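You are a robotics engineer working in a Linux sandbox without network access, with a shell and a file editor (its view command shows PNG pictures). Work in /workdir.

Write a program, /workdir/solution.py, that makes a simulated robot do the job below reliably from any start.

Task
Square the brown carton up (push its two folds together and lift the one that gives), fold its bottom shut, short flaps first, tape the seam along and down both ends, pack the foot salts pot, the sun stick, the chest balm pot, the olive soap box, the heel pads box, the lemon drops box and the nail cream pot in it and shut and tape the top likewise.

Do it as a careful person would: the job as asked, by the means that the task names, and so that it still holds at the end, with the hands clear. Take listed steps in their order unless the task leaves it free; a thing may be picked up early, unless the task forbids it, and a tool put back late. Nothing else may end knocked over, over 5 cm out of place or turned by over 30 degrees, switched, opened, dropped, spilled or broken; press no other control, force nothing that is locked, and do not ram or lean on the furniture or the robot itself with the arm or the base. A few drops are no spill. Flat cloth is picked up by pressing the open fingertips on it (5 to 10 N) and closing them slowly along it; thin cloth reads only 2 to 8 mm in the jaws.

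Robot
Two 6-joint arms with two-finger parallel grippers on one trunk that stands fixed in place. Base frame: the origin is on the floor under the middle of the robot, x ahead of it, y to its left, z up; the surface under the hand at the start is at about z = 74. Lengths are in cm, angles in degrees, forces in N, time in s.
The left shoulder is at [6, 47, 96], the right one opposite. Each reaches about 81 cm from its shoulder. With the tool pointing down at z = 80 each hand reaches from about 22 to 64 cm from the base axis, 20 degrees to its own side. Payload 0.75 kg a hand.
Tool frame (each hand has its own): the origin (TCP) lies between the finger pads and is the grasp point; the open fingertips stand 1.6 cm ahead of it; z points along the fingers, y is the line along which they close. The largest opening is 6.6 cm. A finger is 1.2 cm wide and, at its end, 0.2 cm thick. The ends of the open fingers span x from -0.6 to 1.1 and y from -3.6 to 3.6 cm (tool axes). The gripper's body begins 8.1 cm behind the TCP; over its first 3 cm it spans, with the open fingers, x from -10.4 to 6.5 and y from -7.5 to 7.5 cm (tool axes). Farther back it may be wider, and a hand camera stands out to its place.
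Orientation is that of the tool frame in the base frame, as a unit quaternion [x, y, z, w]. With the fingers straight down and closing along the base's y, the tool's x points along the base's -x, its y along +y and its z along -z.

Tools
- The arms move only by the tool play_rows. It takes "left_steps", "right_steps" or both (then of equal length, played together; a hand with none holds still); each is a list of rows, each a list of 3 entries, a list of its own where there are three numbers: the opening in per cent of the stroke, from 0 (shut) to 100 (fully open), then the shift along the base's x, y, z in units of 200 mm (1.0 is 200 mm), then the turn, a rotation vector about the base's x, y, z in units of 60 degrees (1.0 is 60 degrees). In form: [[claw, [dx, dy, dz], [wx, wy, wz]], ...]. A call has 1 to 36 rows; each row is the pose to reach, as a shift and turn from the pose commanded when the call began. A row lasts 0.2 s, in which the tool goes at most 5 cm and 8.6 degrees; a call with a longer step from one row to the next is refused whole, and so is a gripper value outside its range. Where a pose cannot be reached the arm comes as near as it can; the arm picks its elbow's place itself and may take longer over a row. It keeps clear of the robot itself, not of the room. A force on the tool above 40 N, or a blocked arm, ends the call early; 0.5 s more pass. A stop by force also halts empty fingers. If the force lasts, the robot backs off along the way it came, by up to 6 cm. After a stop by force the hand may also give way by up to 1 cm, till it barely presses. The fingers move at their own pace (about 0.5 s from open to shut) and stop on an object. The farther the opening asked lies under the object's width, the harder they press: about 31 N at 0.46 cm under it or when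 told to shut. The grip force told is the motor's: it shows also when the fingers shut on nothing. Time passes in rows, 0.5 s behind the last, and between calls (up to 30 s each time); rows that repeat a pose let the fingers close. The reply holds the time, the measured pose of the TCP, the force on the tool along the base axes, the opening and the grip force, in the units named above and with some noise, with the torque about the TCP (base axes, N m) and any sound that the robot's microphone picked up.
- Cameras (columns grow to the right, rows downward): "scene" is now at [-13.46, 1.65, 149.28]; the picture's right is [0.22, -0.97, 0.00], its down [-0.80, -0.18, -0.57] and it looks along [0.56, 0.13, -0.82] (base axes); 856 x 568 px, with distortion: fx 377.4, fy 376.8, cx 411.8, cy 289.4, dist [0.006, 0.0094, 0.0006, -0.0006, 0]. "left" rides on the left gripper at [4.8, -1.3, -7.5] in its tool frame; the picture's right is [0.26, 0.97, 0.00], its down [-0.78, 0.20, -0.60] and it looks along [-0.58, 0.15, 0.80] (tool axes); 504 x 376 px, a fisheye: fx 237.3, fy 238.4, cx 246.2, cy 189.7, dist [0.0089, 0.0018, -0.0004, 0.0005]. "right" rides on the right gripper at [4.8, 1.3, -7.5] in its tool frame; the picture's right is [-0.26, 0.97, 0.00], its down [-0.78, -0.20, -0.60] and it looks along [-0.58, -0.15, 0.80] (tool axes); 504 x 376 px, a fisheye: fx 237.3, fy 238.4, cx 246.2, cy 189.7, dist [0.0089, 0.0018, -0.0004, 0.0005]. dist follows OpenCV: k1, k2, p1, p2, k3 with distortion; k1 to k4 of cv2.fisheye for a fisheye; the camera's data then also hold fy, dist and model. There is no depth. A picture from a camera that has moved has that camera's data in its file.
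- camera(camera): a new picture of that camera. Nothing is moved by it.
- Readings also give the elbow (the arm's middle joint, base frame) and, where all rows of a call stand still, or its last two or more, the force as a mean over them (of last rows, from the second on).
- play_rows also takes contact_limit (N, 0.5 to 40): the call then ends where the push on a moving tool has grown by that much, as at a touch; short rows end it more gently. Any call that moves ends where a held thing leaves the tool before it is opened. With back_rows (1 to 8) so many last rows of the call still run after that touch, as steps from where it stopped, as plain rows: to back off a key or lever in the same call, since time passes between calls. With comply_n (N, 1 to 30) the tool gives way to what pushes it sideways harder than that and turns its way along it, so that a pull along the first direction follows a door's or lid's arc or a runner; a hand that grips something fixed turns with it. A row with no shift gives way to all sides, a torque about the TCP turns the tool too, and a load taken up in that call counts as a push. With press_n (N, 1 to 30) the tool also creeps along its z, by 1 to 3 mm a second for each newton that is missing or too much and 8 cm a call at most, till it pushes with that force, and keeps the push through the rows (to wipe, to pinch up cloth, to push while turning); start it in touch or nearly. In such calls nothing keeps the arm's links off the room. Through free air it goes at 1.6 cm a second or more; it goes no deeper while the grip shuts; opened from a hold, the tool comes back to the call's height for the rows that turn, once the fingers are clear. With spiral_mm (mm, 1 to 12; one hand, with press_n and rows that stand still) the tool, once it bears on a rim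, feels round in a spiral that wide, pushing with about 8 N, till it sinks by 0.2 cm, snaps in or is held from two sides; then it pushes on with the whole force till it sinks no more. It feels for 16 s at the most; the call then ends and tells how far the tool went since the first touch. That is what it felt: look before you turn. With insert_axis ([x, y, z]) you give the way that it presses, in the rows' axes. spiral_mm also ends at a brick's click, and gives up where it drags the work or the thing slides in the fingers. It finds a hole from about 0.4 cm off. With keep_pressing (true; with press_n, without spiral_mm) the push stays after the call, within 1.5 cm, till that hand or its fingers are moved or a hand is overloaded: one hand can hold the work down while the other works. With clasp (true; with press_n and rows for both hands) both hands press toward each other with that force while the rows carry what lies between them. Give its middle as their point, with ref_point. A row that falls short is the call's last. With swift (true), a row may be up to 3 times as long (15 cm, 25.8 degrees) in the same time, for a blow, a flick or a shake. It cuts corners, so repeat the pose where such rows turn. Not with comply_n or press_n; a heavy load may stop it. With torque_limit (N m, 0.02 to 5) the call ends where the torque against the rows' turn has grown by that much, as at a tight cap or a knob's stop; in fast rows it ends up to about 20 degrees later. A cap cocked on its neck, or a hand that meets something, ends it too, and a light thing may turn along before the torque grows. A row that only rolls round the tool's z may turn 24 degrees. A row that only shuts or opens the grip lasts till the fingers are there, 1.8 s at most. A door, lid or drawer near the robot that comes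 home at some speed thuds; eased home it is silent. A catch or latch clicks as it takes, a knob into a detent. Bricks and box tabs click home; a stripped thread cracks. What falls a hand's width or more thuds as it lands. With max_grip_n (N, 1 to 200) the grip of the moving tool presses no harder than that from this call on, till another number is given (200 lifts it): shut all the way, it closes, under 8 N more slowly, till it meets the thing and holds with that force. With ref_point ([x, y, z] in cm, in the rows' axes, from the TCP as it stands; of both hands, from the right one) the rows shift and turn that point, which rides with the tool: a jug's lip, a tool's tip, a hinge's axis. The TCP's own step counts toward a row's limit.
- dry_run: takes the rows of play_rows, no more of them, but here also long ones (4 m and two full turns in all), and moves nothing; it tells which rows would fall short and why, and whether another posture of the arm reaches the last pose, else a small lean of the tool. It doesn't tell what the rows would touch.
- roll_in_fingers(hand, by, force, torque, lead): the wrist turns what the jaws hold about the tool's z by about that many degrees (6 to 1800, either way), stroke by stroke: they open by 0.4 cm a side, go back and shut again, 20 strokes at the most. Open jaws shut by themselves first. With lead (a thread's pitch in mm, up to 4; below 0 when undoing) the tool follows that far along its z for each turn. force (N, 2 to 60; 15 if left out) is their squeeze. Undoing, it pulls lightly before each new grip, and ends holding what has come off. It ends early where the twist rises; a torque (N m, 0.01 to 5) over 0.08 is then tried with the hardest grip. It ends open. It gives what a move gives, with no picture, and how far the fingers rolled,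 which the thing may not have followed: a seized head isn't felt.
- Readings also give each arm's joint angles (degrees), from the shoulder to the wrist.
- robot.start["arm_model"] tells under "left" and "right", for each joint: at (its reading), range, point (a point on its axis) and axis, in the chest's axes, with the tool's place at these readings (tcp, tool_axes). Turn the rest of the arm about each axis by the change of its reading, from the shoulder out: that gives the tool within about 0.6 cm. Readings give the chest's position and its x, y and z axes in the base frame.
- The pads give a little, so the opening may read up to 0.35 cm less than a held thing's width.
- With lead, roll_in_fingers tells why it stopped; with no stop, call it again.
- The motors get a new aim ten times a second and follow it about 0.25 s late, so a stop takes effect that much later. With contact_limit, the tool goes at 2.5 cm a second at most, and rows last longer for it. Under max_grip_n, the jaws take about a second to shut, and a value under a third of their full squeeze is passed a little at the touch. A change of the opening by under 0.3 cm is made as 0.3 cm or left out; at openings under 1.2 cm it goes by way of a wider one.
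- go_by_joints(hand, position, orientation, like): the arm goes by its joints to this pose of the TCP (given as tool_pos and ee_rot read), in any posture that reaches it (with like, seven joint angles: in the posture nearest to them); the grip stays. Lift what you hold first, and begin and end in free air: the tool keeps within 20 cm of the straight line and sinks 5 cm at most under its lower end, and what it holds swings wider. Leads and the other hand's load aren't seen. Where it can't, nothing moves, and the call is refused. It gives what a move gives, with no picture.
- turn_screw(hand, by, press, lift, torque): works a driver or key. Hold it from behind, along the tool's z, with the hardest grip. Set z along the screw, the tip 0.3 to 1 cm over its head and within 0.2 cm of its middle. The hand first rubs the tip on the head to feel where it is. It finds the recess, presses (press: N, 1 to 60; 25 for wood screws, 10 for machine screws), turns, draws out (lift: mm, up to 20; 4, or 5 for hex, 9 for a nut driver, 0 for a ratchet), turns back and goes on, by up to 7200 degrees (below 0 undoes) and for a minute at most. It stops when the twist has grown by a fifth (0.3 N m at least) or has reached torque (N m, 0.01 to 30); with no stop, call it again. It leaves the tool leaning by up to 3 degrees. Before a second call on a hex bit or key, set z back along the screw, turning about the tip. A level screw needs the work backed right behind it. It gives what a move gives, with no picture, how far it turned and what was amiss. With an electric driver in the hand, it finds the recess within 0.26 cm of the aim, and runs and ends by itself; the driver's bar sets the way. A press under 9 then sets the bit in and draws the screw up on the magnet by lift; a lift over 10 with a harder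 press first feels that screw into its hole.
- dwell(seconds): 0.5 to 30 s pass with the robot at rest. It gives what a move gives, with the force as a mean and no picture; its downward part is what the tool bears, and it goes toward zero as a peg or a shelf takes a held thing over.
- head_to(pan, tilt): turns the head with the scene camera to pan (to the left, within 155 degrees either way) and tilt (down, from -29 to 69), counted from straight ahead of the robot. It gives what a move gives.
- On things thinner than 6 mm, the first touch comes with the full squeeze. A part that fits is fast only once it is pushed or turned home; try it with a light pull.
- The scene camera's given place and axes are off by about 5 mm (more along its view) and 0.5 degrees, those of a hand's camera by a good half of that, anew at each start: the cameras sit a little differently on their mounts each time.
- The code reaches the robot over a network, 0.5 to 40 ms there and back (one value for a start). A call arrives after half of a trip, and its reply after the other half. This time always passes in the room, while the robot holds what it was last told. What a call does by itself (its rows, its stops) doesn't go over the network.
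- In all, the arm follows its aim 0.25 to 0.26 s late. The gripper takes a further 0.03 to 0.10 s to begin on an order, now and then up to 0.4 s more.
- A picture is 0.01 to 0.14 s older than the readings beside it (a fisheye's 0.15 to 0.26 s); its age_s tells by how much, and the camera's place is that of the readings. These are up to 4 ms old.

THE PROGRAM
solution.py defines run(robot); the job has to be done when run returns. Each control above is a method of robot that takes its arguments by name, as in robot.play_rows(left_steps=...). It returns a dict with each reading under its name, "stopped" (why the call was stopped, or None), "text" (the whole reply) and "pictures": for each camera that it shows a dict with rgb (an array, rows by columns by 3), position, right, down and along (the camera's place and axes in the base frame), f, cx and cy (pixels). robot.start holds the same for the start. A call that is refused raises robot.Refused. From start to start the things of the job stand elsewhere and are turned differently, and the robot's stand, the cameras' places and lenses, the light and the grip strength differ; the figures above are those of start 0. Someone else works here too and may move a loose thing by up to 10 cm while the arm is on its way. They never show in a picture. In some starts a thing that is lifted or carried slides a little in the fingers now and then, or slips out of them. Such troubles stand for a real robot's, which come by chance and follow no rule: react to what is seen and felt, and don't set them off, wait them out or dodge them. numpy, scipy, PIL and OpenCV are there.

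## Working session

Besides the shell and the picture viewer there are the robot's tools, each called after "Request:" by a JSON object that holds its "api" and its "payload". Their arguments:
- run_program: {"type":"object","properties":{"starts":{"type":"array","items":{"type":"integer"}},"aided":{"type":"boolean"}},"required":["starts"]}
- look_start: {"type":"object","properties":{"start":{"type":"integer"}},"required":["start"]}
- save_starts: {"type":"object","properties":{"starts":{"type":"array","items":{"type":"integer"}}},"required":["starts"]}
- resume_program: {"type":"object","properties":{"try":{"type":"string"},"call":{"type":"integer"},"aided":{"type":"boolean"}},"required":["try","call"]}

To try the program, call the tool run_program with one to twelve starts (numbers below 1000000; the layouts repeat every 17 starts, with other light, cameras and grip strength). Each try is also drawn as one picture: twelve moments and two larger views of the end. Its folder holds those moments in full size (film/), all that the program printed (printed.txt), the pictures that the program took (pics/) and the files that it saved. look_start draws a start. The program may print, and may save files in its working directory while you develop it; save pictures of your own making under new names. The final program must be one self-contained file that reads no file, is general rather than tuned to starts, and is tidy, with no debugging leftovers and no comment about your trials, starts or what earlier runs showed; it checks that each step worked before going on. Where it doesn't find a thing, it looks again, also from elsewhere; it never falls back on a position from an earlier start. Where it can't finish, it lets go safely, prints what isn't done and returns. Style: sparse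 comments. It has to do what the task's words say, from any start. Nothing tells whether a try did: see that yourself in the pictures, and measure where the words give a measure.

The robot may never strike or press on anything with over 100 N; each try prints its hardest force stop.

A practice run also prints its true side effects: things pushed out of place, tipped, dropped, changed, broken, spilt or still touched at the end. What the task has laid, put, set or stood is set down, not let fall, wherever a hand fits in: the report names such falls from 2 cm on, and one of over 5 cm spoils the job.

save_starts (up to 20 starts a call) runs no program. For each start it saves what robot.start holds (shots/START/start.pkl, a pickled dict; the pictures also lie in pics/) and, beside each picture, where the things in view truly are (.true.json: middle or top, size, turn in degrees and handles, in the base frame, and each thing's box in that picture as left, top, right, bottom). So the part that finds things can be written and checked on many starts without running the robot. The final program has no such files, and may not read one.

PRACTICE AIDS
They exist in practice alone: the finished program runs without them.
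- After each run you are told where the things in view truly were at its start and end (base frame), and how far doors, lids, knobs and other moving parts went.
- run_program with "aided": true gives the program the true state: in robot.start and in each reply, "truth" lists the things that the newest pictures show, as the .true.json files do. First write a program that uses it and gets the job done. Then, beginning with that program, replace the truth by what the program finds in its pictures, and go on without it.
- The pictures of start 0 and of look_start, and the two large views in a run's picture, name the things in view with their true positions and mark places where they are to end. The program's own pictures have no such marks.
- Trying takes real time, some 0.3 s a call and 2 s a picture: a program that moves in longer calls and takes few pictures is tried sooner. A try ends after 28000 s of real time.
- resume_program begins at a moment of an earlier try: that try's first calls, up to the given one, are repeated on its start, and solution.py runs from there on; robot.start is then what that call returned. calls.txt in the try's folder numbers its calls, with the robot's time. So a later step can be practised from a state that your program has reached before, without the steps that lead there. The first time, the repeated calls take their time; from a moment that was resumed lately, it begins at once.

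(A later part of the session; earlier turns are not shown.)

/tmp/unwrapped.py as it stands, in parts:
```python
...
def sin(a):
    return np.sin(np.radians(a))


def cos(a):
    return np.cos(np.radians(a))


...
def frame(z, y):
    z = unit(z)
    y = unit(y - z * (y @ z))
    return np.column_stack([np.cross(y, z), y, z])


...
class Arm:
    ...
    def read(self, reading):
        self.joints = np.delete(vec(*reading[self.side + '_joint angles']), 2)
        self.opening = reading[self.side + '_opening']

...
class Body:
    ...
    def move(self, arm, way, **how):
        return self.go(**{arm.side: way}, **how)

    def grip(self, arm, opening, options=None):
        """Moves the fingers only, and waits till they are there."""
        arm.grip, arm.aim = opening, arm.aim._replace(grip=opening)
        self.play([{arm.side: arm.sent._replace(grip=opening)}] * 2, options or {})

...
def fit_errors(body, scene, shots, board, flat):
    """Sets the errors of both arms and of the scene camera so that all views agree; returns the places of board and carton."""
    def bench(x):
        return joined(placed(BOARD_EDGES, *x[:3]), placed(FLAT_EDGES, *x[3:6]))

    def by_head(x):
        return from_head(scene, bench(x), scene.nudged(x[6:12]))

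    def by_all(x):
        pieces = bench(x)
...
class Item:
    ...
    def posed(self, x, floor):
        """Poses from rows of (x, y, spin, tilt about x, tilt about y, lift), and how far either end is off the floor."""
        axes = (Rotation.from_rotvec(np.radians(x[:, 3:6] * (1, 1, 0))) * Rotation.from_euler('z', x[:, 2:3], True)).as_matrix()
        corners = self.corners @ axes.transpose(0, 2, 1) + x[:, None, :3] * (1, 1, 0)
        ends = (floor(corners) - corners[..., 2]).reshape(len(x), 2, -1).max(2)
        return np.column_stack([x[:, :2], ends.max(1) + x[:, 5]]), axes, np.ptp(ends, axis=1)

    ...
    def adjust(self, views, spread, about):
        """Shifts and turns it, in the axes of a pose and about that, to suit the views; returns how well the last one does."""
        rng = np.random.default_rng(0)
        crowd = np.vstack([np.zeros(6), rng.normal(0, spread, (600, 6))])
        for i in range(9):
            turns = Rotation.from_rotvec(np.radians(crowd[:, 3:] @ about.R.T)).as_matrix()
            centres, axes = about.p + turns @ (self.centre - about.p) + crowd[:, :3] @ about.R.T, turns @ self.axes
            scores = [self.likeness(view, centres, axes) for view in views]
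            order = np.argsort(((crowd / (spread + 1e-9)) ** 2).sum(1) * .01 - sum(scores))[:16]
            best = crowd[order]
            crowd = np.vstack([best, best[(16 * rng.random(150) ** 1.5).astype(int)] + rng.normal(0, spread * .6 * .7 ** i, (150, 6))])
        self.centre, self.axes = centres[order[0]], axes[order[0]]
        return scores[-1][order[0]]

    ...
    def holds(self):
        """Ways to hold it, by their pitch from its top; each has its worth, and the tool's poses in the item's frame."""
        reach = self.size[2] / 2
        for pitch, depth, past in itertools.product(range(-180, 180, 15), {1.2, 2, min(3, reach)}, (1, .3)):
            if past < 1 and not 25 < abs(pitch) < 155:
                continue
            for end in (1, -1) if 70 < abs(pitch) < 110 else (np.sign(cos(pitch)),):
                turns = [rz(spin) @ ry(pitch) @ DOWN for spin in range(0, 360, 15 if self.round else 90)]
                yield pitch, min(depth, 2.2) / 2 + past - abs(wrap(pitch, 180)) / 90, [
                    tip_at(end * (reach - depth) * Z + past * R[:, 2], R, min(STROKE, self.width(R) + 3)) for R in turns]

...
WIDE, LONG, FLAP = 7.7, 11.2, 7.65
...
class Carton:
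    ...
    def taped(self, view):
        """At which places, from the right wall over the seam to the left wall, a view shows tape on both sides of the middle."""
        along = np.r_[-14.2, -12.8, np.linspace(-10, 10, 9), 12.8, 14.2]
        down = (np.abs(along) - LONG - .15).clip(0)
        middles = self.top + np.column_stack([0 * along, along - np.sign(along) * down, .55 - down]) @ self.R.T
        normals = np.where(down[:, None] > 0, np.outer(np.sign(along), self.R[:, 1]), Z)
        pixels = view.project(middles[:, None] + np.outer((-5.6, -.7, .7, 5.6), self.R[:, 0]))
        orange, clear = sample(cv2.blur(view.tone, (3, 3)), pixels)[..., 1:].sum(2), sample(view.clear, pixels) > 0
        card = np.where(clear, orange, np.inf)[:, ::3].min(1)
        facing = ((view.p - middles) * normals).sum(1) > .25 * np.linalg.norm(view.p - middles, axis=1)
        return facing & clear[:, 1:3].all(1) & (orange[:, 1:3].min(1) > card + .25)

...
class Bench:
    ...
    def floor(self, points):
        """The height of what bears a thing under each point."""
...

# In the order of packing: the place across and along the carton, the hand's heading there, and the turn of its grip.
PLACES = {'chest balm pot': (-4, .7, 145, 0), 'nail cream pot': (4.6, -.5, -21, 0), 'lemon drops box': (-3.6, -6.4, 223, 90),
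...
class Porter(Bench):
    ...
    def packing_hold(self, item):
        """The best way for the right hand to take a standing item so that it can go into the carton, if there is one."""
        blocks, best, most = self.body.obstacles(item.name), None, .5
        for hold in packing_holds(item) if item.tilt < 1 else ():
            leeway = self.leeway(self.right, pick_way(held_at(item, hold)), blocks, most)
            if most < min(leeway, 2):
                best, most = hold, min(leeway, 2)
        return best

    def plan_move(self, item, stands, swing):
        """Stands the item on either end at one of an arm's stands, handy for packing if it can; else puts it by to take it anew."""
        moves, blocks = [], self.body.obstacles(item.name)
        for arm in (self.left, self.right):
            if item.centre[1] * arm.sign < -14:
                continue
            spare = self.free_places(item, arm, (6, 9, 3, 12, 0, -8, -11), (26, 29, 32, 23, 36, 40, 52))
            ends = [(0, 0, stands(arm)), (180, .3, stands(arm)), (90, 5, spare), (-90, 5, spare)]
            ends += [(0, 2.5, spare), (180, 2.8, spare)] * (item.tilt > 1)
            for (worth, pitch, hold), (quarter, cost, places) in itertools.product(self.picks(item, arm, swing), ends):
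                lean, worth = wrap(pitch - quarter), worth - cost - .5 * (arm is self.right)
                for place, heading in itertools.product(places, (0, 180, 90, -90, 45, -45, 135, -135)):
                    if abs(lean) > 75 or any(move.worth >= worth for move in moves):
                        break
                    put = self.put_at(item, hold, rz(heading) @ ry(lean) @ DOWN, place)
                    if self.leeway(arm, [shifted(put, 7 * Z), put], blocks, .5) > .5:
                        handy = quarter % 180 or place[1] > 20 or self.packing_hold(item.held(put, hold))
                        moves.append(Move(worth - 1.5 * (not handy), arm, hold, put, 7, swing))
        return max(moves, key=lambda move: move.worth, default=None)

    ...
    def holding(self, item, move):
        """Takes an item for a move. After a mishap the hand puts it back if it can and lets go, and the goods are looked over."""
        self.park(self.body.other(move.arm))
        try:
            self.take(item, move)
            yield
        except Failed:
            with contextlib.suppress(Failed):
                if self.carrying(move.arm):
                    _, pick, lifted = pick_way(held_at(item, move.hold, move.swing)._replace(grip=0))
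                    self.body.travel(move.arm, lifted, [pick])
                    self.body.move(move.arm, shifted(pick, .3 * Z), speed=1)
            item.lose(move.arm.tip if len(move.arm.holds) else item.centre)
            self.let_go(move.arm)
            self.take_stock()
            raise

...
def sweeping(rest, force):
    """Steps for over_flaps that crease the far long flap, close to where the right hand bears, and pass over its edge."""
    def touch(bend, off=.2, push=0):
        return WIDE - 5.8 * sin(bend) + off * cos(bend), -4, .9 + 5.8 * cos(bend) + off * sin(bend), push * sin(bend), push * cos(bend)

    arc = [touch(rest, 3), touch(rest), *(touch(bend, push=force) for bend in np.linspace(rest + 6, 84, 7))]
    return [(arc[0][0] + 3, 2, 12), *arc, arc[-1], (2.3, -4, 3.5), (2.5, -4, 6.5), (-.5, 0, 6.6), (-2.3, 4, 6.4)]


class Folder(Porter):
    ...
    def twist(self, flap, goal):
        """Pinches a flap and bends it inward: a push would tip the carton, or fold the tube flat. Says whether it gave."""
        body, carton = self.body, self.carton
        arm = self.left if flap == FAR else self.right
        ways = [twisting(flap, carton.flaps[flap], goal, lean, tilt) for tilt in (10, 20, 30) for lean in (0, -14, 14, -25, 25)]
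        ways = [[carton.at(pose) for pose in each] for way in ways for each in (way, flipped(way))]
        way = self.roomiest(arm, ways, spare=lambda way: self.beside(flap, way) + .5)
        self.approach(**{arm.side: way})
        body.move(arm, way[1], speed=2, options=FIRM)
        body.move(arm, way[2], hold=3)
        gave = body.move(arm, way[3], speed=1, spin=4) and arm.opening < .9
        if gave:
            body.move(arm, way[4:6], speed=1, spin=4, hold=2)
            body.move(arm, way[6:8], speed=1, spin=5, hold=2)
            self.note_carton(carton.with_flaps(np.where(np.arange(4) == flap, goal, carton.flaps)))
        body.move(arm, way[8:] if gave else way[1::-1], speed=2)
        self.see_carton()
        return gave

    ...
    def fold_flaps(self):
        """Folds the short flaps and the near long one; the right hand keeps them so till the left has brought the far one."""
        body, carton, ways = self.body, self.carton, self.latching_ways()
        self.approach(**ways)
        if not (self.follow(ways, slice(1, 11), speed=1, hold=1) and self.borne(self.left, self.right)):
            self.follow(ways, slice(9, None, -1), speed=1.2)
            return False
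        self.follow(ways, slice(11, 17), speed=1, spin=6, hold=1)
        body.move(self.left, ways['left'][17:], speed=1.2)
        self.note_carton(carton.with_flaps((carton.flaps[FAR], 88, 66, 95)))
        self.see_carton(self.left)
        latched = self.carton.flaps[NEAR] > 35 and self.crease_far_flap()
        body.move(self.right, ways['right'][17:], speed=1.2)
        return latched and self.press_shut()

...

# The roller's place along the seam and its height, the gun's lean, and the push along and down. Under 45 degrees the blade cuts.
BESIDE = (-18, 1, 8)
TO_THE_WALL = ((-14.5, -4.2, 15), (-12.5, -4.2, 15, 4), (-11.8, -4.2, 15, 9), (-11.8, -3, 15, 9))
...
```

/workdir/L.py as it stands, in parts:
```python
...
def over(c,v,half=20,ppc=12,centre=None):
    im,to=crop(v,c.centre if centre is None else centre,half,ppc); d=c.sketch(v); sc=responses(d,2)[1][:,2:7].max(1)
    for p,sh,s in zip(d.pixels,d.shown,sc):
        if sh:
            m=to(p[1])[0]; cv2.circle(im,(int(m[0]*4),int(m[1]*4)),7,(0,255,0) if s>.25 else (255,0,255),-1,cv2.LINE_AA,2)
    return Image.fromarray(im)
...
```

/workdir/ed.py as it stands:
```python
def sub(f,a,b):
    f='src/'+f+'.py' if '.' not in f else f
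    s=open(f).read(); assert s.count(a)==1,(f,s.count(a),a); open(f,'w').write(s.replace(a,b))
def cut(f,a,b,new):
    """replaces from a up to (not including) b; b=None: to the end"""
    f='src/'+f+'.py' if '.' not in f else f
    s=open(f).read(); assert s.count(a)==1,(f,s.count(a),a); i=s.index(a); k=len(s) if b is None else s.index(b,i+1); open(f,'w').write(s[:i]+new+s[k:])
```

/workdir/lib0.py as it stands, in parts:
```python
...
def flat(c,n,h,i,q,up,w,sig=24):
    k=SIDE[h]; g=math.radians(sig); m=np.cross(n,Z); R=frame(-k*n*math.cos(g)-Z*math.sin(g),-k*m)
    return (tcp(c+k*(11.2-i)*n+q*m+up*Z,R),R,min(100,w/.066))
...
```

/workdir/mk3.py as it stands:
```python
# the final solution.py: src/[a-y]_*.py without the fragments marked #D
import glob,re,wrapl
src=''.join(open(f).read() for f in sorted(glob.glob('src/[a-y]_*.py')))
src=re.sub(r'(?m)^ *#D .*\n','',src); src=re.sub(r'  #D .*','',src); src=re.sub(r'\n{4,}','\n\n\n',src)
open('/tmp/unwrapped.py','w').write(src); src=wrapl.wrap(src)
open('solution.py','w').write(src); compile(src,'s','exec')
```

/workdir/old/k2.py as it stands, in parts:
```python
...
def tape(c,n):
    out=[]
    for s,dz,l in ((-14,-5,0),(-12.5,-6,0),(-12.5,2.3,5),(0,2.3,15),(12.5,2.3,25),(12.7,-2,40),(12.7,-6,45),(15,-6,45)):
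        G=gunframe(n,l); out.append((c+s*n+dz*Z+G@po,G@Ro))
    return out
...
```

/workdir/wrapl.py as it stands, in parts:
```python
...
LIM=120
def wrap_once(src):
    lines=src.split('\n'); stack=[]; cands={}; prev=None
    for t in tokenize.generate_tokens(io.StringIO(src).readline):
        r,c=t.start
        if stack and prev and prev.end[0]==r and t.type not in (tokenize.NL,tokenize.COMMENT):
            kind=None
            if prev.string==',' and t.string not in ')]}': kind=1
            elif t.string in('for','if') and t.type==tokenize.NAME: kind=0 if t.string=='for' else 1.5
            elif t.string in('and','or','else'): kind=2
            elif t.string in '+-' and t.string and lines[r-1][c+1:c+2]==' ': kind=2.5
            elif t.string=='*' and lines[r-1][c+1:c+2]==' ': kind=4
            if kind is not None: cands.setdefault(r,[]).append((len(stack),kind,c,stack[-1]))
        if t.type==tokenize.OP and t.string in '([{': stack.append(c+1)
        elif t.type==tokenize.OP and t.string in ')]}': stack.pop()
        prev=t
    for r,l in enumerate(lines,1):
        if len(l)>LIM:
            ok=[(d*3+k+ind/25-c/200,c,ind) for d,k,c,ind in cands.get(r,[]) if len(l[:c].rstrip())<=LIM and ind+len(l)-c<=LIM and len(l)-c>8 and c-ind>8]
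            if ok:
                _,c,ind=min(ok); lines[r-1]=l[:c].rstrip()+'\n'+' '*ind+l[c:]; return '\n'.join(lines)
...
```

```bash
cd /workdir && cat > /tmp/p.py <<'EOF'
from ed import *
sub('e_calib',"Sets the errors of both arms and of the scene camera so that all views agree; returns the places of board and carton.","Sets the errors of the arms and the head so that all views agree; returns the places of board and carton.")
sub('f_items',"Poses from rows of (x, y, spin, tilt about x, tilt about y, lift), and how far either end is off the floor.","Poses from rows of (x, y, spin, two tilts, lift), and how far either end is off the floor.")
sub('f_items',"Shifts and turns it, in the axes of a pose and about that, to suit the views; returns how well the last one does.","Shifts and turns it about a pose, in its axes, to suit the views; returns how well the last one does.")
sub('f_items',"Ways to hold it, by their pitch from its top; each has its worth, and the tool's poses in the item's frame.","Ways to hold it: the pitch from its top, the worth, and the tool's poses in the item's frame.")
sub('f_shell',"At which places, from the right wall over the seam to the left wall, a view shows tape on both sides of the middle.","At which places, from the right wall to the left wall, a view shows tape on both sides of the seam.")
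sub('h_goods',"The best way for the right hand to take a standing item so that it can go into the carton, if there is one.","The right hand's best hold on a standing item that lets it go into the carton, if there is one.")
sub('h_goods',"Stands the item on either end at one of an arm's stands, handy for packing if it can; else puts it by to take it anew.","Stands the item at one of an arm's stands, handy for packing if it can; else puts it by to take it anew.")
sub('h_goods',"Takes an item for a move. After a mishap the hand puts it back if it can and lets go, and the goods are looked over.","Takes an item. After a mishap the hand puts it back if it can, and the goods are looked over.")
sub('i_fold',"Steps for over_flaps that crease the far long flap, close to where the right hand bears, and pass over its edge.","Steps for over_flaps that crease the far long flap, near the right hand, and pass over its edge.")
sub('i_fold',"        return WIDE - 5.8 * sin(bend) + off * cos(bend), -4, .9 + 5.8 * cos(bend) + off * sin(bend), push * sin(bend), push * cos(bend)","        s, c = sin(bend), cos(bend)\n        return WIDE - 5.8 * s + off * c, -4, .9 + 5.8 * c + off * s, push * s, push * c")
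sub('i_fold',"Pinches a flap and bends it inward: a push would tip the carton, or fold the tube flat. Says whether it gave.","Pinches a flap and bends it inward, as a push would fold the tube flat. Says whether it gave.")
sub('i_fold',"Folds the short flaps and the near long one; the right hand keeps them so till the left has brought the far one.","Folds the short flaps and the near long one; the right hand keeps them till the left brings the far one.")
sub('j_tape',"# The roller's place along the seam and its height, the gun's lean, and the push along and down. Under 45 degrees the blade cuts.","# The roller's place along the seam and its height, the gun's lean, and the push along and down.\n# On the left wall, a lean under 45 degrees brings the blade to the tape.")
sub('h_goods',"# In the order of packing: the place across and along the carton, the hand's heading there, and the turn of its grip.","# In the order of packing: the place across and along the carton, the hand's heading, and the turn of its grip.")
EOF
python /tmp/p.py; python mk3.py; python unused.py; diff /tmp/unwrapped.py solution.py | grep '^>' | sed -n 1,60p | cut -c3-
```

```text
unused def run 2447
[(100, 238), (110, 102), (120, 0), (130, 0), (140, 0), (150, 0)]
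        dx, dy = (cv2.Sobel(self.tone, cv2.CV_32F, *order, scale=1 / 8) * self.clear[..., None]
                  for order in ((1, 0), (0, 1)))
            share = sum(self.shares[name]
                        for name in names) + UNSEEN * sum(self.shares[name] for name in GAUDY - set(names))
        return np.vstack([hand_balls(pose, max(self.span, self.grip if grip is None else grip)), forearm,
                          carried(self.holds, pose)])
        poses = {s: [between(a, b, (i + 1) / n) if i + 1 < n else b for a, b, n in zip(w, w[1:], counts[s])
                     for i in range(n)]
            done = self.take(self.robot.go_by_joints(hand=arm.side, position=p.tolist(),
                                                     like=np.insert(q, 2, 0).tolist(),
    points = [np.add(a, np.subtract(b, a) * ((np.arange(n)[:, None] + (0, .5, 1)) / n)[..., None])
              for a, b, _, n in lines]
    return Sketch(view, view.project(pieces.points, eye), pieces.kind,
                  shown * ((pieces.points[:, 1] - p) @ R[:, 2] > 3))
    grid = (along[:, :, None]
            + normal[:, None, None] * offsets[:, None]).astype(np.float32).reshape(-1, len(offsets), 2)
    ((12.4 * s, 4, 76.25), (12.4 * s, 18, 75.6), EITHER,
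     4), ((12.75 * s, 3, 76.25), (12.75 * s, -18, 76.07), EITHER, 6))]
    + [((-12.4, 18.52, 75.6), (12.4, 18.52, 75.6), EITHER, 8),
       ((-12.7, -18.4, 76.07), (12.7, -18.4, 76.07), EITHER, 8)])
    eyes = [arm.eye(view, joints, errors + by * np.eye(12)[joint])
            for joint, by in ((0, 0), (3, -8), (3, 8), (5, -8), (5, 8))]
            misses += [(p - (*now[:2], 0) - rz(by[2]) @ (seen[0] - (*x[:2], 0))) / .2,
                       turn_of(R @ seen[1].T @ rz(-by[2])) / .4]
        return by_head(x) + [sketch(view, pieces, eye=arm.eye(view, joints, errors_of(arm, x)))
                             for arm, view, joints in shots]
        x[6:12] = best_search(lambda head: by_head(np.r_[x[:6], head]), [np.zeros(6), x[6:12]],
                              1.3 * HEAD_ERRORS, 16)[0]
        across, ups = ((.5,), (.08, .25, .42, .58, .75, .92)) if self.round else ((.12, .5, .88),
                                                                                  (.08, .3, .5, .7, .92))
        rims = [(i, k, i, n)
                for i, k in enumerate(following)] + [(n + i, n + k, i, n + 1) for i, k in enumerate(following)]
        self.face_middles = np.vstack([(self.corners[:n] + self.corners[n + following]) / 2,
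                                       np.outer((-.5, .5), self.size * Z)])
        axes = (Rotation.from_rotvec(np.radians(x[:, 3:6] * (1, 1, 0)))
                * Rotation.from_euler('z', x[:, 2:3], True)).as_matrix()
            crowd = np.vstack([best, best[(16 * rng.random(150) ** 1.5).astype(int)]
                               + rng.normal(0, spread * .75 ** i, (150, 6))])
            crowd = np.vstack([best, best[(16 * rng.random(150) ** 1.5).astype(int)]
                               + rng.normal(0, spread * .6 * .7 ** i, (150, 6))])
        scores = straight.adjust([view], vec(.6, .05, .5, 0, 0, 0),
                                 tool), swivelled.adjust([view], vec(.6, .05, .5, 0, 25, 0), tool)
            poses = [self.posed(np.column_stack([spots[:, :2], np.tile(rest, (len(spots), 1))]), floor)
                     for rest in rests]
            scores = np.max([self.likeness(view, *pose[:2], outline=False) for pose in poses],
                            0) + 6 * marked.clip(0, .08)
                    tip_at(end * (reach - depth) * Z + past * R[:, 2], R, min(STROKE, self.width(R) + 3))
                                                                                       for R in turns]
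            Item('lemon drops box', (4.5, 3.2, 6), 'yellow', (.35, 'yellow', 'green'), (.95, 'yellow'),
                 (1, 'yellow', 'green')),
        return Pose(self.top + self.R @ pose.p, self.R @ pose.R, pose.grip,
                    pose.push and (self.R @ pose.push[0], pose.push[1]))
        start = vec((1, -1), (1, 1), (-1, 1),
                    (-1, -1)) @ vec((WIDE * cos(self.skew), -WIDE * sin(self.skew), 0), (0, LONG, 0))
        return (np.abs((points[..., :2]
                        - self.place) @ self.R[:2, :2]) < (WIDE, LONG)).all(-1) & (self.stance == 'upright')
        shown = ~hidden(points[:, 1], view.p,
                        np.vstack([self.panels, [PLATFORM]])) & ((panel > 3) | np.isin(panel, flaps))
        edge = (responses(drawn, 4)[1]
                * np.exp(-off ** 2 / .18)).max(1) - .4 * drawn.shown * sample(view.clear, drawn.pixels[:, 1])
```

```bash
cd /workdir && python - <<'EOF'
s=open('wrapl.py').read()
s=s.replace("and len(l)-c>8 and c-ind>8]","and len(l)-c>8 and c-ind>8 and nice(l,c,ind)]")
s=s.replace("def wrap_once","""def nice(l,c,ind):
    if ind>len(l) or l[ind-1] not in '([{': return False
    d=0
    for i in range(c,len(l)):
        d+=(l[i] in '([{')-(l[i] in ')]}')
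        if d<0: return not l[i:].strip(')]}:,')
    return True
def wrap_once""")
open('wrapl.py','w').write(s)
EOF
python mk3.py; awk 'length>120 {print $0}' solution.py; echo ------; diff /tmp/unwrapped.py solution.py | grep '^>' | sed -n 28,100p | cut -c3-
```

```text
    grid = (along[:, :, None] + normal[:, None, None] * offsets[:, None]).astype(np.float32).reshape(-1, len(offsets), 2)
        x[6:12] = best_search(lambda head: by_head(np.r_[x[:6], head]), [np.zeros(6), x[6:12]], 1.3 * HEAD_ERRORS, 16)[0]
        axes = (Rotation.from_rotvec(np.radians(x[:, 3:6] * (1, 1, 0))) * Rotation.from_euler('z', x[:, 2:3], True)).as_matrix()
        scores = straight.adjust([view], vec(.6, .05, .5, 0, 0, 0), tool), swivelled.adjust([view], vec(.6, .05, .5, 0, 25, 0), tool)
            scores = np.max([self.likeness(view, *pose[:2], outline=False) for pose in poses], 0) + 6 * marked.clip(0, .08)
                    tip_at(end * (reach - depth) * Z + past * R[:, 2], R, min(STROKE, self.width(R) + 3)) for R in turns]
        return (np.abs((points[..., :2] - self.place) @ self.R[:2, :2]) < (WIDE, LONG)).all(-1) & (self.stance == 'upright')
        shown = ~hidden(points[:, 1], view.p, np.vstack([self.panels, [PLATFORM]])) & ((panel > 3) | np.isin(panel, flaps))
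          'heel pads box': (-3.9, 7.3, 131, 0), 'foot salts pot': (3.4, -7.2, -48, 0), 'olive soap box': (2.8, 5.7, 75, 0),
        lowered = body.move(arm, shifted(put, 1.6 * Z)._replace(grip=0), speed=1) and math.dist(arm.pose.p, arm.aim.p) < 1.5
            if self.leeway(move.arm, [move.arm.aim, self.put_at(item, hold, R, planned.centre[:2])], self.body.obstacles(), 0) <= 0:
                self.note_carton(self.carton.with_flaps((47, 88, 61, 95)).fitted(views, (.6, .6, 2, 1, 4, 0, 4, 0), reach=6)[0])
    ((-15, -2.8, 76.4), (-3, -2.8, 76.4), STEP, 6), ((-15, -1, 79.1), (-9, -1, 79.1), STEP, 3), ((-15.4, -1, 76.6), (-15.4, -1, 79), STEP, 1)]))
            if self.leeway(self.right, [self.rolling(*step) for step in steps], self.body.obstacles('carton', *GUN_PARTS), 0) > 1:
        return self.carton.encloses(item.centre) and (item.centre + item.corners @ item.axes.T)[:, 2].max() < self.carton.top[2]
------
                                                                  for i, k in enumerate(following)]
        self.face_middles = np.vstack([(self.corners[:n] + self.corners[n + following]) / 2,
                                       np.outer((-.5, .5), self.size * Z)])
            crowd = np.vstack([best, best[(16 * rng.random(150) ** 1.5).astype(int)]
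                               + rng.normal(0, spread * .75 ** i, (150, 6))])
            crowd = np.vstack([best, best[(16 * rng.random(150) ** 1.5).astype(int)]
                               + rng.normal(0, spread * .6 * .7 ** i, (150, 6))])
            poses = [self.posed(np.column_stack([spots[:, :2], np.tile(rest, (len(spots), 1))]), floor)
                     for rest in rests]
            Item('lemon drops box', (4.5, 3.2, 6), 'yellow', (.35, 'yellow', 'green'), (.95, 'yellow'),
                 (1, 'yellow', 'green')),
        return Pose(self.top + self.R @ pose.p, self.R @ pose.R, pose.grip,
                    pose.push and (self.R @ pose.push[0], pose.push[1]))
        start = vec((1, -1), (1, 1), (-1, 1), (-1, -1)) @ vec((WIDE * cos(self.skew), -WIDE * sin(self.skew), 0),
                                                              (0, LONG, 0))
        edge = (responses(drawn, 4)[1] * np.exp(-off ** 2 / .18)).max(1) - .4 * drawn.shown * sample(view.clear,
                                                                                                     drawn.pixels[:, 1])
        best = [sum(self.changed((angle - self.flaps[flap]) * np.eye(8)[4 + flap]).likeness(view, flap)
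                    for view in views)
            options = [carton.changed((angle - carton.flaps[flap]) * np.eye(8)[4 + flap])
                       for angle in range(int(min(self.flaps[flap], 0)) - 16, 101, 2)]
            scores = [sum(option.likeness(view, flap) for view in views)
                      - abs(option.flaps[flap] - self.flaps[flap]) / 60 for option in options]
        body.things = {'bench': between_corners((0, -70, 0), (110, 70, 86)),
                       'sheet': between_corners((64, -70, 0), (110, 70, 104))}
            options += [(400 * alike + 5 * far + tilt / 3 + np.abs(q - arm.q).max() / 3, q)
                        for q in arm.postures(pose, 8)]
        found = [(item.fit([view], self.floor, place), item.centre, item.axes)
                 for place in item.likely_places(view, self.floor)]
PLACES = {'chest balm pot': (-4, .7, 145, 0), 'nail cream pot': (4.6, -.5, -21, 0),
          'lemon drops box': (-3.6, -6.4, 223, 90),
                return min(a / 6, b / 6,
                           gap(padded(np.vstack([arm.balls(p, way[1].grip) for p in before + after])), blocks))
                        options.append((worth + min(leeway, 1.5) + min(hold.grip - item.width(hold.R), 2.5) / 2
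                                        - 2 * abs(pick.R[2, 1])
WATCH = {'left': Pose(vec(34, 21, 109), rz(-80) @ ry(-10) @ DOWN, STROKE),
         'right': Pose(vec(40, -37, 109), rz(90) @ ry(-10) @ DOWN, STROKE)}
    return tip_at(F @ (hinge + rx(bend) @ (0, 0, radius)),
                  F @ rx(bend if tilt is None else tilt) @ ry(lean) @ DOWN, grip)
    roll = [(4.3 - 1.8 * t, -1.6 + 1.2 * t, 90 * t, min(STROKE, 9 - 4.8 * t), 12)
            for t in np.linspace(fold[0][2] / 90, 1, 7)]
    return [(rest - 12, 12.5, -3), (rest, 7.2, -2.8),
            *((out, 5.8, -1.2) for out in np.linspace(rest, goal - 34, 11)), *leave]
            return Carton('lying', *self.flat[:2] + rz(self.flat[2])[:2, 1] * (6 + slid - WIDE * sin(skew)),
                          self.flat[2], skew)
        holds = [on_flap(FAR, 0, lean, along + WIDE * sin(skew), 3.3)
                 for lean, along in ((-30, 0), (-15, -2.5), (-45, 0), (-30, 2.5))]
        held = self.carton.stance != 'lying' or self.carry(self.left, FAR, holds,
                                                           Carton('bottom up', *WORK['bottom up'], skew))
        ways = [twisting(flap, carton.flaps[flap], goal, lean, tilt) for tilt in (10, 20, 30)
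                for lean in (0, -14, 14, -25, 25)]
HANGING_EDGES = joined(ring(3.75, .95, 80.2, 5.3, 14, STEP), ring(3.75, .95, 80.2, 3.6, 12, EITHER),
                       ring(14, -5, 80.3, 1.4, 6, STEP), edges([
        ways = [raising_way(self.gun, -roll, aside) + [self.rolling(*BESIDE)] for aside in (7, 5, 3)
                for roll in range(11)]
    way = [cupping(k, middle + up * Z, start.R, 34, *step)
           for up, *step in ((7, 7), (0, 4.5), (0, 1.5), (0, 0), (0, 0, CLASP))]
            self.clasp_and_move([Carton('upright', x, y, yaw) for yaw in (0, -10, -20, -30)
                                 for x, y in ((39, -7), (39, -2), (36, -4))])
```

```bash
cd /workdir && python mk3.py && wc solution.py && awk 'length>120 {print FILENAME": "FNR": "$0}' solution.py; echo; diff /tmp/unwrapped.py solution.py | head -300
```

```text
  2440  14973 119532 solution.py
solution.py: 618:     grid = (along[:, :, None] + normal[:, None, None] * offsets[:, None]).astype(np.float32).reshape(-1, len(offsets), 2)
solution.py: 834:         x[6:12] = best_search(lambda head: by_head(np.r_[x[:6], head]), [np.zeros(6), x[6:12]], 1.3 * HEAD_ERRORS, 16)[0]
solution.py: 960:         axes = (Rotation.from_rotvec(np.radians(x[:, 3:6] * (1, 1, 0))) * Rotation.from_euler('z', x[:, 2:3], True)).as_matrix()
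solution.py: 1019:         scores = straight.adjust([view], vec(.6, .05, .5, 0, 0, 0), tool), swivelled.adjust([view], vec(.6, .05, .5, 0, 25, 0), tool)
solution.py: 1032:             scores = np.max([self.likeness(view, *pose[:2], outline=False) for pose in poses], 0) + 6 * marked.clip(0, .08)
solution.py: 1053:                     tip_at(end * (reach - depth) * Z + past * R[:, 2], R, min(STROKE, self.width(R) + 3)) for R in turns]
solution.py: 1124:         return (np.abs((points[..., :2] - self.place) @ self.R[:2, :2]) < (WIDE, LONG)).all(-1) & (self.stance == 'upright')
solution.py: 1139:         shown = ~hidden(points[:, 1], view.p, np.vstack([self.panels, [PLATFORM]])) & ((panel > 3) | np.isin(panel, flaps))
solution.py: 1402:           'heel pads box': (-3.9, 7.3, 131, 0), 'foot salts pot': (3.4, -7.2, -48, 0), 'olive soap box': (2.8, 5.7, 75, 0),
solution.py: 1538:         lowered = body.move(arm, shifted(put, 1.6 * Z)._replace(grip=0), speed=1) and math.dist(arm.pose.p, arm.aim.p) < 1.5
solution.py: 1576:             if self.leeway(move.arm, [move.arm.aim, self.put_at(item, hold, R, planned.centre[:2])], self.body.obstacles(), 0) <= 0:
solution.py: 1970:                 self.note_carton(self.carton.with_flaps((47, 88, 61, 95)).fitted(views, (.6, .6, 2, 1, 4, 0, 4, 0), reach=6)[0])
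solution.py: 2025:     ((-15, -2.8, 76.4), (-3, -2.8, 76.4), STEP, 6), ((-15, -1, 79.1), (-9, -1, 79.1), STEP, 3), ((-15.4, -1, 76.6), (-15.4, -1, 79), STEP, 1)]))
solution.py: 2110:             if self.leeway(self.right, [self.rolling(*step) for step in steps], self.body.obstacles('carton', *GUN_PARTS), 0) > 1:
solution.py: 2378:         return self.carton.encloses(item.centre) and (item.centre + item.corners @ item.axes.T)[:, 2].max() < self.carton.top[2]

211c211,212
<         dx, dy = (cv2.Sobel(self.tone, cv2.CV_32F, *order, scale=1 / 8) * self.clear[..., None] for order in ((1, 0), (0, 1)))
---
>         dx, dy = (cv2.Sobel(self.tone, cv2.CV_32F, *order, scale=1 / 8) * self.clear[..., None]
>                   for order in ((1, 0), (0, 1)))
221c222,223
<             share = sum(self.shares[name] for name in names) + UNSEEN * sum(self.shares[name] for name in GAUDY - set(names))
---
>             share = sum(self.shares[name] for name in names) + UNSEEN * sum(self.shares[name]
>                                                                             for name in GAUDY - set(names))
380c382,383
<         return np.vstack([hand_balls(pose, max(self.span, self.grip if grip is None else grip)), forearm, carried(self.holds, pose)])
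---
>         return np.vstack([hand_balls(pose, max(self.span, self.grip if grip is None else grip)), forearm,
>                           carried(self.holds, pose)])
448c451,452
<         poses = {s: [between(a, b, (i + 1) / n) if i + 1 < n else b for a, b, n in zip(w, w[1:], counts[s]) for i in range(n)]
---
>         poses = {s: [between(a, b, (i + 1) / n) if i + 1 < n else b for a, b, n in zip(w, w[1:], counts[s])
>                      for i in range(n)]
504c508,509
<             done = self.take(self.robot.go_by_joints(hand=arm.side, position=p.tolist(), like=np.insert(q, 2, 0).tolist(),
---
>             done = self.take(self.robot.go_by_joints(hand=arm.side, position=p.tolist(),
>                                                      like=np.insert(q, 2, 0).tolist(),
594c599,600
<     points = [np.add(a, np.subtract(b, a) * ((np.arange(n)[:, None] + (0, .5, 1)) / n)[..., None]) for a, b, _, n in lines]
---
>     points = [np.add(a, np.subtract(b, a) * ((np.arange(n)[:, None] + (0, .5, 1)) / n)[..., None])
>               for a, b, _, n in lines]
600c606,607
<     return Sketch(view, view.project(pieces.points, eye), pieces.kind, shown * ((pieces.points[:, 1] - p) @ R[:, 2] > 3))
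---
>     return Sketch(view, view.project(pieces.points, eye), pieces.kind,
>                   shown * ((pieces.points[:, 1] - p) @ R[:, 2] > 3))
693,694c700,703
<     ((12.4 * s, 4, 76.25), (12.4 * s, 18, 75.6), EITHER, 4), ((12.75 * s, 3, 76.25), (12.75 * s, -18, 76.07), EITHER, 6))]
<     + [((-12.4, 18.52, 75.6), (12.4, 18.52, 75.6), EITHER, 8), ((-12.7, -18.4, 76.07), (12.7, -18.4, 76.07), EITHER, 8)])
---
>     ((12.4 * s, 4, 76.25), (12.4 * s, 18, 75.6), EITHER, 4), ((12.75 * s, 3, 76.25), (12.75 * s, -18, 76.07),
>                                                               EITHER, 6))]
>     + [((-12.4, 18.52, 75.6), (12.4, 18.52, 75.6), EITHER, 8),
>        ((-12.7, -18.4, 76.07), (12.7, -18.4, 76.07), EITHER, 8)])
776c785,786
<     eyes = [arm.eye(view, joints, errors + by * np.eye(12)[joint]) for joint, by in ((0, 0), (3, -8), (3, 8), (5, -8), (5, 8))]
---
>     eyes = [arm.eye(view, joints, errors + by * np.eye(12)[joint])
>             for joint, by in ((0, 0), (3, -8), (3, 8), (5, -8), (5, 8))]
796c806,807
<             misses += [(p - (*now[:2], 0) - rz(by[2]) @ (seen[0] - (*x[:2], 0))) / .2, turn_of(R @ seen[1].T @ rz(-by[2])) / .4]
---
>             misses += [(p - (*now[:2], 0) - rz(by[2]) @ (seen[0] - (*x[:2], 0))) / .2,
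>                        turn_of(R @ seen[1].T @ rz(-by[2])) / .4]
812c823,824
<         return by_head(x) + [sketch(view, pieces, eye=arm.eye(view, joints, errors_of(arm, x))) for arm, view, joints in shots]
---
>         return by_head(x) + [sketch(view, pieces, eye=arm.eye(view, joints, errors_of(arm, x)))
>                              for arm, view, joints in shots]
884c896,897
<         across, ups = ((.5,), (.08, .25, .42, .58, .75, .92)) if self.round else ((.12, .5, .88), (.08, .3, .5, .7, .92))
---
>         across, ups = ((.5,), (.08, .25, .42, .58, .75, .92)) if self.round else ((.12, .5, .88),
>                                                                                   (.08, .3, .5, .7, .92))
892c905,906
<         rims = [(i, k, i, n) for i, k in enumerate(following)] + [(n + i, n + k, i, n + 1) for i, k in enumerate(following)]
---
>         rims = [(i, k, i, n) for i, k in enumerate(following)] + [(n + i, n + k, i, n + 1)
>                                                                   for i, k in enumerate(following)]
897c911,912
<         self.face_middles = np.vstack([(self.corners[:n] + self.corners[n + following]) / 2, np.outer((-.5, .5), self.size * Z)])
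---
>         self.face_middles = np.vstack([(self.corners[:n] + self.corners[n + following]) / 2,
>                                        np.outer((-.5, .5), self.size * Z)])
959c974,975
<             crowd = np.vstack([best, best[(16 * rng.random(150) ** 1.5).astype(int)] + rng.normal(0, spread * .75 ** i, (150, 6))])
---
>             crowd = np.vstack([best, best[(16 * rng.random(150) ** 1.5).astype(int)]
>                                + rng.normal(0, spread * .75 ** i, (150, 6))])
988c1004,1005
<             crowd = np.vstack([best, best[(16 * rng.random(150) ** 1.5).astype(int)] + rng.normal(0, spread * .6 * .7 ** i, (150, 6))])
---
>             crowd = np.vstack([best, best[(16 * rng.random(150) ** 1.5).astype(int)]
>                                + rng.normal(0, spread * .6 * .7 ** i, (150, 6))])
1013c1030,1031
<             poses = [self.posed(np.column_stack([spots[:, :2], np.tile(rest, (len(spots), 1))]), floor) for rest in rests]
---
>             poses = [self.posed(np.column_stack([spots[:, :2], np.tile(rest, (len(spots), 1))]), floor)
>                      for rest in rests]
1047c1065,1066
<             Item('lemon drops box', (4.5, 3.2, 6), 'yellow', (.35, 'yellow', 'green'), (.95, 'yellow'), (1, 'yellow', 'green')),
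---
>             Item('lemon drops box', (4.5, 3.2, 6), 'yellow', (.35, 'yellow', 'green'), (.95, 'yellow'),
>                  (1, 'yellow', 'green')),
1086c1105,1106
<         return Pose(self.top + self.R @ pose.p, self.R @ pose.R, pose.grip, pose.push and (self.R @ pose.push[0], pose.push[1]))
---
>         return Pose(self.top + self.R @ pose.p, self.R @ pose.R, pose.grip,
>                     pose.push and (self.R @ pose.push[0], pose.push[1]))
1091c1111,1112
<         start = vec((1, -1), (1, 1), (-1, 1), (-1, -1)) @ vec((WIDE * cos(self.skew), -WIDE * sin(self.skew), 0), (0, LONG, 0))
---
>         start = vec((1, -1), (1, 1), (-1, 1), (-1, -1)) @ vec((WIDE * cos(self.skew), -WIDE * sin(self.skew), 0),
>                                                               (0, LONG, 0))
1138c1159,1160
<         edge = (responses(drawn, 4)[1] * np.exp(-off ** 2 / .18)).max(1) - .4 * drawn.shown * sample(view.clear, drawn.pixels[:, 1])
---
>         edge = (responses(drawn, 4)[1] * np.exp(-off ** 2 / .18)).max(1) - .4 * drawn.shown * sample(view.clear,
>                                                                                                      drawn.pixels[:, 1])
1143c1165,1166
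<         best = [sum(self.changed((angle - self.flaps[flap]) * np.eye(8)[4 + flap]).likeness(view, flap) for view in views)
---
>         best = [sum(self.changed((angle - self.flaps[flap]) * np.eye(8)[4 + flap]).likeness(view, flap)
>                     for view in views)
1173,1174c1196,1199
<             options = [carton.changed((angle - carton.flaps[flap]) * np.eye(8)[4 + flap]) for angle in range(int(min(self.flaps[flap], 0)) - 16, 101, 2)]
<             scores = [sum(option.likeness(view, flap) for view in views) - abs(option.flaps[flap] - self.flaps[flap]) / 60 for option in options]
---
>             options = [carton.changed((angle - carton.flaps[flap]) * np.eye(8)[4 + flap])
>                        for angle in range(int(min(self.flaps[flap], 0)) - 16, 101, 2)]
>             scores = [sum(option.likeness(view, flap) for view in views)
>                       - abs(option.flaps[flap] - self.flaps[flap]) / 60 for option in options]
1230c1255,1256
<         body.things = {'bench': between_corners((0, -70, 0), (110, 70, 86)), 'sheet': between_corners((64, -70, 0), (110, 70, 104))}
---
>         body.things = {'bench': between_corners((0, -70, 0), (110, 70, 86)),
>                        'sheet': between_corners((64, -70, 0), (110, 70, 104))}
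1287c1313,1314
<             options += [(400 * alike + 5 * far + tilt / 3 + np.abs(q - arm.q).max() / 3, q) for q in arm.postures(pose, 8)]
---
>             options += [(400 * alike + 5 * far + tilt / 3 + np.abs(q - arm.q).max() / 3, q)
>                         for q in arm.postures(pose, 8)]
1302c1329,1330
<         found = [(item.fit([view], self.floor, place), item.centre, item.axes) for place in item.likely_places(view, self.floor)]
---
>         found = [(item.fit([view], self.floor, place), item.centre, item.axes)
>                  for place in item.likely_places(view, self.floor)]
1372c1400,1401
< PLACES = {'chest balm pot': (-4, .7, 145, 0), 'nail cream pot': (4.6, -.5, -21, 0), 'lemon drops box': (-3.6, -6.4, 223, 90),
---
> PLACES = {'chest balm pot': (-4, .7, 145, 0), 'nail cream pot': (4.6, -.5, -21, 0),
>           'lemon drops box': (-3.6, -6.4, 223, 90),
1402c1431,1432
<                 return min(a / 6, b / 6, gap(padded(np.vstack([arm.balls(p, way[1].grip) for p in before + after])), blocks))
---
>                 return min(a / 6, b / 6,
>                            gap(padded(np.vstack([arm.balls(p, way[1].grip) for p in before + after])), blocks))
1415c1445,1446
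<                         options.append((worth + min(leeway, 1.5) + min(hold.grip - item.width(hold.R), 2.5) / 2 - 2 * abs(pick.R[2, 1])
---
>                         options.append((worth + min(leeway, 1.5) + min(hold.grip - item.width(hold.R), 2.5) / 2
>                                         - 2 * abs(pick.R[2, 1])
1598c1629,1630
< WATCH = {'left': Pose(vec(34, 21, 109), rz(-80) @ ry(-10) @ DOWN, STROKE), 'right': Pose(vec(40, -37, 109), rz(90) @ ry(-10) @ DOWN, STROKE)}
---
> WATCH = {'left': Pose(vec(34, 21, 109), rz(-80) @ ry(-10) @ DOWN, STROKE),
>          'right': Pose(vec(40, -37, 109), rz(90) @ ry(-10) @ DOWN, STROKE)}
1614c1646,1647
<     return tip_at(F @ (hinge + rx(bend) @ (0, 0, radius)), F @ rx(bend if tilt is None else tilt) @ ry(lean) @ DOWN, grip)
---
>     return tip_at(F @ (hinge + rx(bend) @ (0, 0, radius)),
>                   F @ rx(bend if tilt is None else tilt) @ ry(lean) @ DOWN, grip)
1651c1684,1685
<     roll = [(4.3 - 1.8 * t, -1.6 + 1.2 * t, 90 * t, min(STROKE, 9 - 4.8 * t), 12) for t in np.linspace(fold[0][2] / 90, 1, 7)]
---
>     roll = [(4.3 - 1.8 * t, -1.6 + 1.2 * t, 90 * t, min(STROKE, 9 - 4.8 * t), 12)
>             for t in np.linspace(fold[0][2] / 90, 1, 7)]
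1673c1707,1708
<     return [(rest - 12, 12.5, -3), (rest, 7.2, -2.8), *((out, 5.8, -1.2) for out in np.linspace(rest, goal - 34, 11)), *leave]
---
>     return [(rest - 12, 12.5, -3), (rest, 7.2, -2.8),
>             *((out, 5.8, -1.2) for out in np.linspace(rest, goal - 34, 11)), *leave]
1789c1824,1825
<             return Carton('lying', *self.flat[:2] + rz(self.flat[2])[:2, 1] * (6 + slid - WIDE * sin(skew)), self.flat[2], skew)
---
>             return Carton('lying', *self.flat[:2] + rz(self.flat[2])[:2, 1] * (6 + slid - WIDE * sin(skew)),
>                           self.flat[2], skew)
1841c1877,1878
<         holds = [on_flap(FAR, 0, lean, along + WIDE * sin(skew), 3.3) for lean, along in ((-30, 0), (-15, -2.5), (-45, 0), (-30, 2.5))]
---
>         holds = [on_flap(FAR, 0, lean, along + WIDE * sin(skew), 3.3)
>                  for lean, along in ((-30, 0), (-15, -2.5), (-45, 0), (-30, 2.5))]
1843c1880,1881
<         held = self.carton.stance != 'lying' or self.carry(self.left, FAR, holds, Carton('bottom up', *WORK['bottom up'], skew))
---
>         held = self.carton.stance != 'lying' or self.carry(self.left, FAR, holds,
>                                                            Carton('bottom up', *WORK['bottom up'], skew))
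1852c1890,1891
<         ways = [twisting(flap, carton.flaps[flap], goal, lean, tilt) for tilt in (10, 20, 30) for lean in (0, -14, 14, -25, 25)]
---
>         ways = [twisting(flap, carton.flaps[flap], goal, lean, tilt) for tilt in (10, 20, 30)
>                 for lean in (0, -14, 14, -25, 25)]
1984c2023,2024
< HANGING_EDGES = joined(ring(3.75, .95, 80.2, 5.3, 14, STEP), ring(3.75, .95, 80.2, 3.6, 12, EITHER), ring(14, -5, 80.3, 1.4, 6, STEP), edges([
---
> HANGING_EDGES = joined(ring(3.75, .95, 80.2, 5.3, 14, STEP), ring(3.75, .95, 80.2, 3.6, 12, EITHER),
>                        ring(14, -5, 80.3, 1.4, 6, STEP), edges([
2077c2117,2118
<         ways = [raising_way(self.gun, -roll, aside) + [self.rolling(*BESIDE)] for aside in (7, 5, 3) for roll in range(11)]
---
>         ways = [raising_way(self.gun, -roll, aside) + [self.rolling(*BESIDE)] for aside in (7, 5, 3)
>                 for roll in range(11)]
2228c2269,2270
<     way = [cupping(k, middle + up * Z, start.R, 34, *step) for up, *step in ((7, 7), (0, 4.5), (0, 1.5), (0, 0), (0, 0, CLASP))]
---
>     way = [cupping(k, middle + up * Z, start.R, 34, *step)
>            for up, *step in ((7, 7), (0, 4.5), (0, 1.5), (0, 0), (0, 0, CLASP))]
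2275c2317,2318
<             self.clasp_and_move([Carton('upright', x, y, yaw) for yaw in (0, -10, -20, -30) for x, y in ((39, -7), (39, -2), (36, -4))])
---
>             self.clasp_and_move([Carton('upright', x, y, yaw) for yaw in (0, -10, -20, -30)
>                                  for x, y in ((39, -7), (39, -2), (36, -4))])
```

```bash
cd /workdir && cat mk3.py && cat ed.py && cat wrapl.py && ls runs | tail -5
```

```text
# the final solution.py: src/[a-y]_*.py without the fragments marked #D
import glob,re,wrapl
src=''.join(open(f).read() for f in sorted(glob.glob('src/[a-y]_*.py')))
src=re.sub(r'(?m)^ *#D .*\n','',src); src=re.sub(r'  #D .*','',src); src=re.sub(r'\n{4,}','\n\n\n',src)
open('/tmp/unwrapped.py','w').write(src); src=wrapl.wrap(src)
open('solution.py','w').write(src); compile(src,'s','exec')
def sub(f,a,b):
    f='src/'+f+'.py' if '.' not in f else f
    s=open(f).read(); assert s.count(a)==1,(f,s.count(a),a); open(f,'w').write(s.replace(a,b))
def cut(f,a,b,new):
    """replaces from a up to (not including) b; b=None: to the end"""
    f='src/'+f+'.py' if '.' not in f else f
    s=open(f).read(); assert s.count(a)==1,(f,s.count(a),a); i=s.index(a); k=len(s) if b is None else s.index(b,i+1); open(f,'w').write(s[:i]+new+s[k:])
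import ast,io,tokenize
LIM=120
def nice(l,c,ind):
    if ind>len(l) or l[ind-1] not in '([{': return False
    d=0
    for i in range(c,len(l)):
        d+=(l[i] in '([{')-(l[i] in ')]}')
        if d<0: return not l[i:].strip(')]}:,')
    return True
def wrap_once(src):
    lines=src.split('\n'); stack=[]; cands={}; prev=None
    for t in tokenize.generate_tokens(io.StringIO(src).readline):
        r,c=t.start
        if stack and prev and prev.end[0]==r and t.type not in (tokenize.NL,tokenize.COMMENT):
            kind=None
            if prev.string==',' and t.string not in ')]}': kind=1
            elif t.string in('for','if') and t.type==tokenize.NAME: kind=0 if t.string=='for' else 1.5
            elif t.string in('and','or','else'): kind=2
            elif t.string in '+-' and t.string and lines[r-1][c+1:c+2]==' ': kind=2.5
            elif t.string=='*' and lines[r-1][c+1:c+2]==' ': kind=4
            if kind is not None: cands.setdefault(r,[]).append((len(stack),kind,c,stack[-1]))
        if t.type==tokenize.OP and t.string in '([{': stack.append(c+1)
        elif t.type==tokenize.OP and t.string in ')]}': stack.pop()
        prev=t
    for r,l in enumerate(lines,1):
        if len(l)>LIM:
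            ok=[(d*3+k+ind/25-c/200,c,ind) for d,k,c,ind in cands.get(r,[]) if len(l[:c].rstrip())<=LIM and ind+len(l)-c<=LIM and len(l)-c>8 and c-ind>8 and nice(l,c,ind)]
            if ok:
                _,c,ind=min(ok); lines[r-1]=l[:c].rstrip()+'\n'+' '*ind+l[c:]; return '\n'.join(lines)
def wrap(src):
    d=ast.dump(ast.parse(src))
    while (s:=wrap_once(src)): src=s
    assert ast.dump(ast.parse(src))==d; return src
116_start25
117_start26
117_start28
117_start29
117_start30
```

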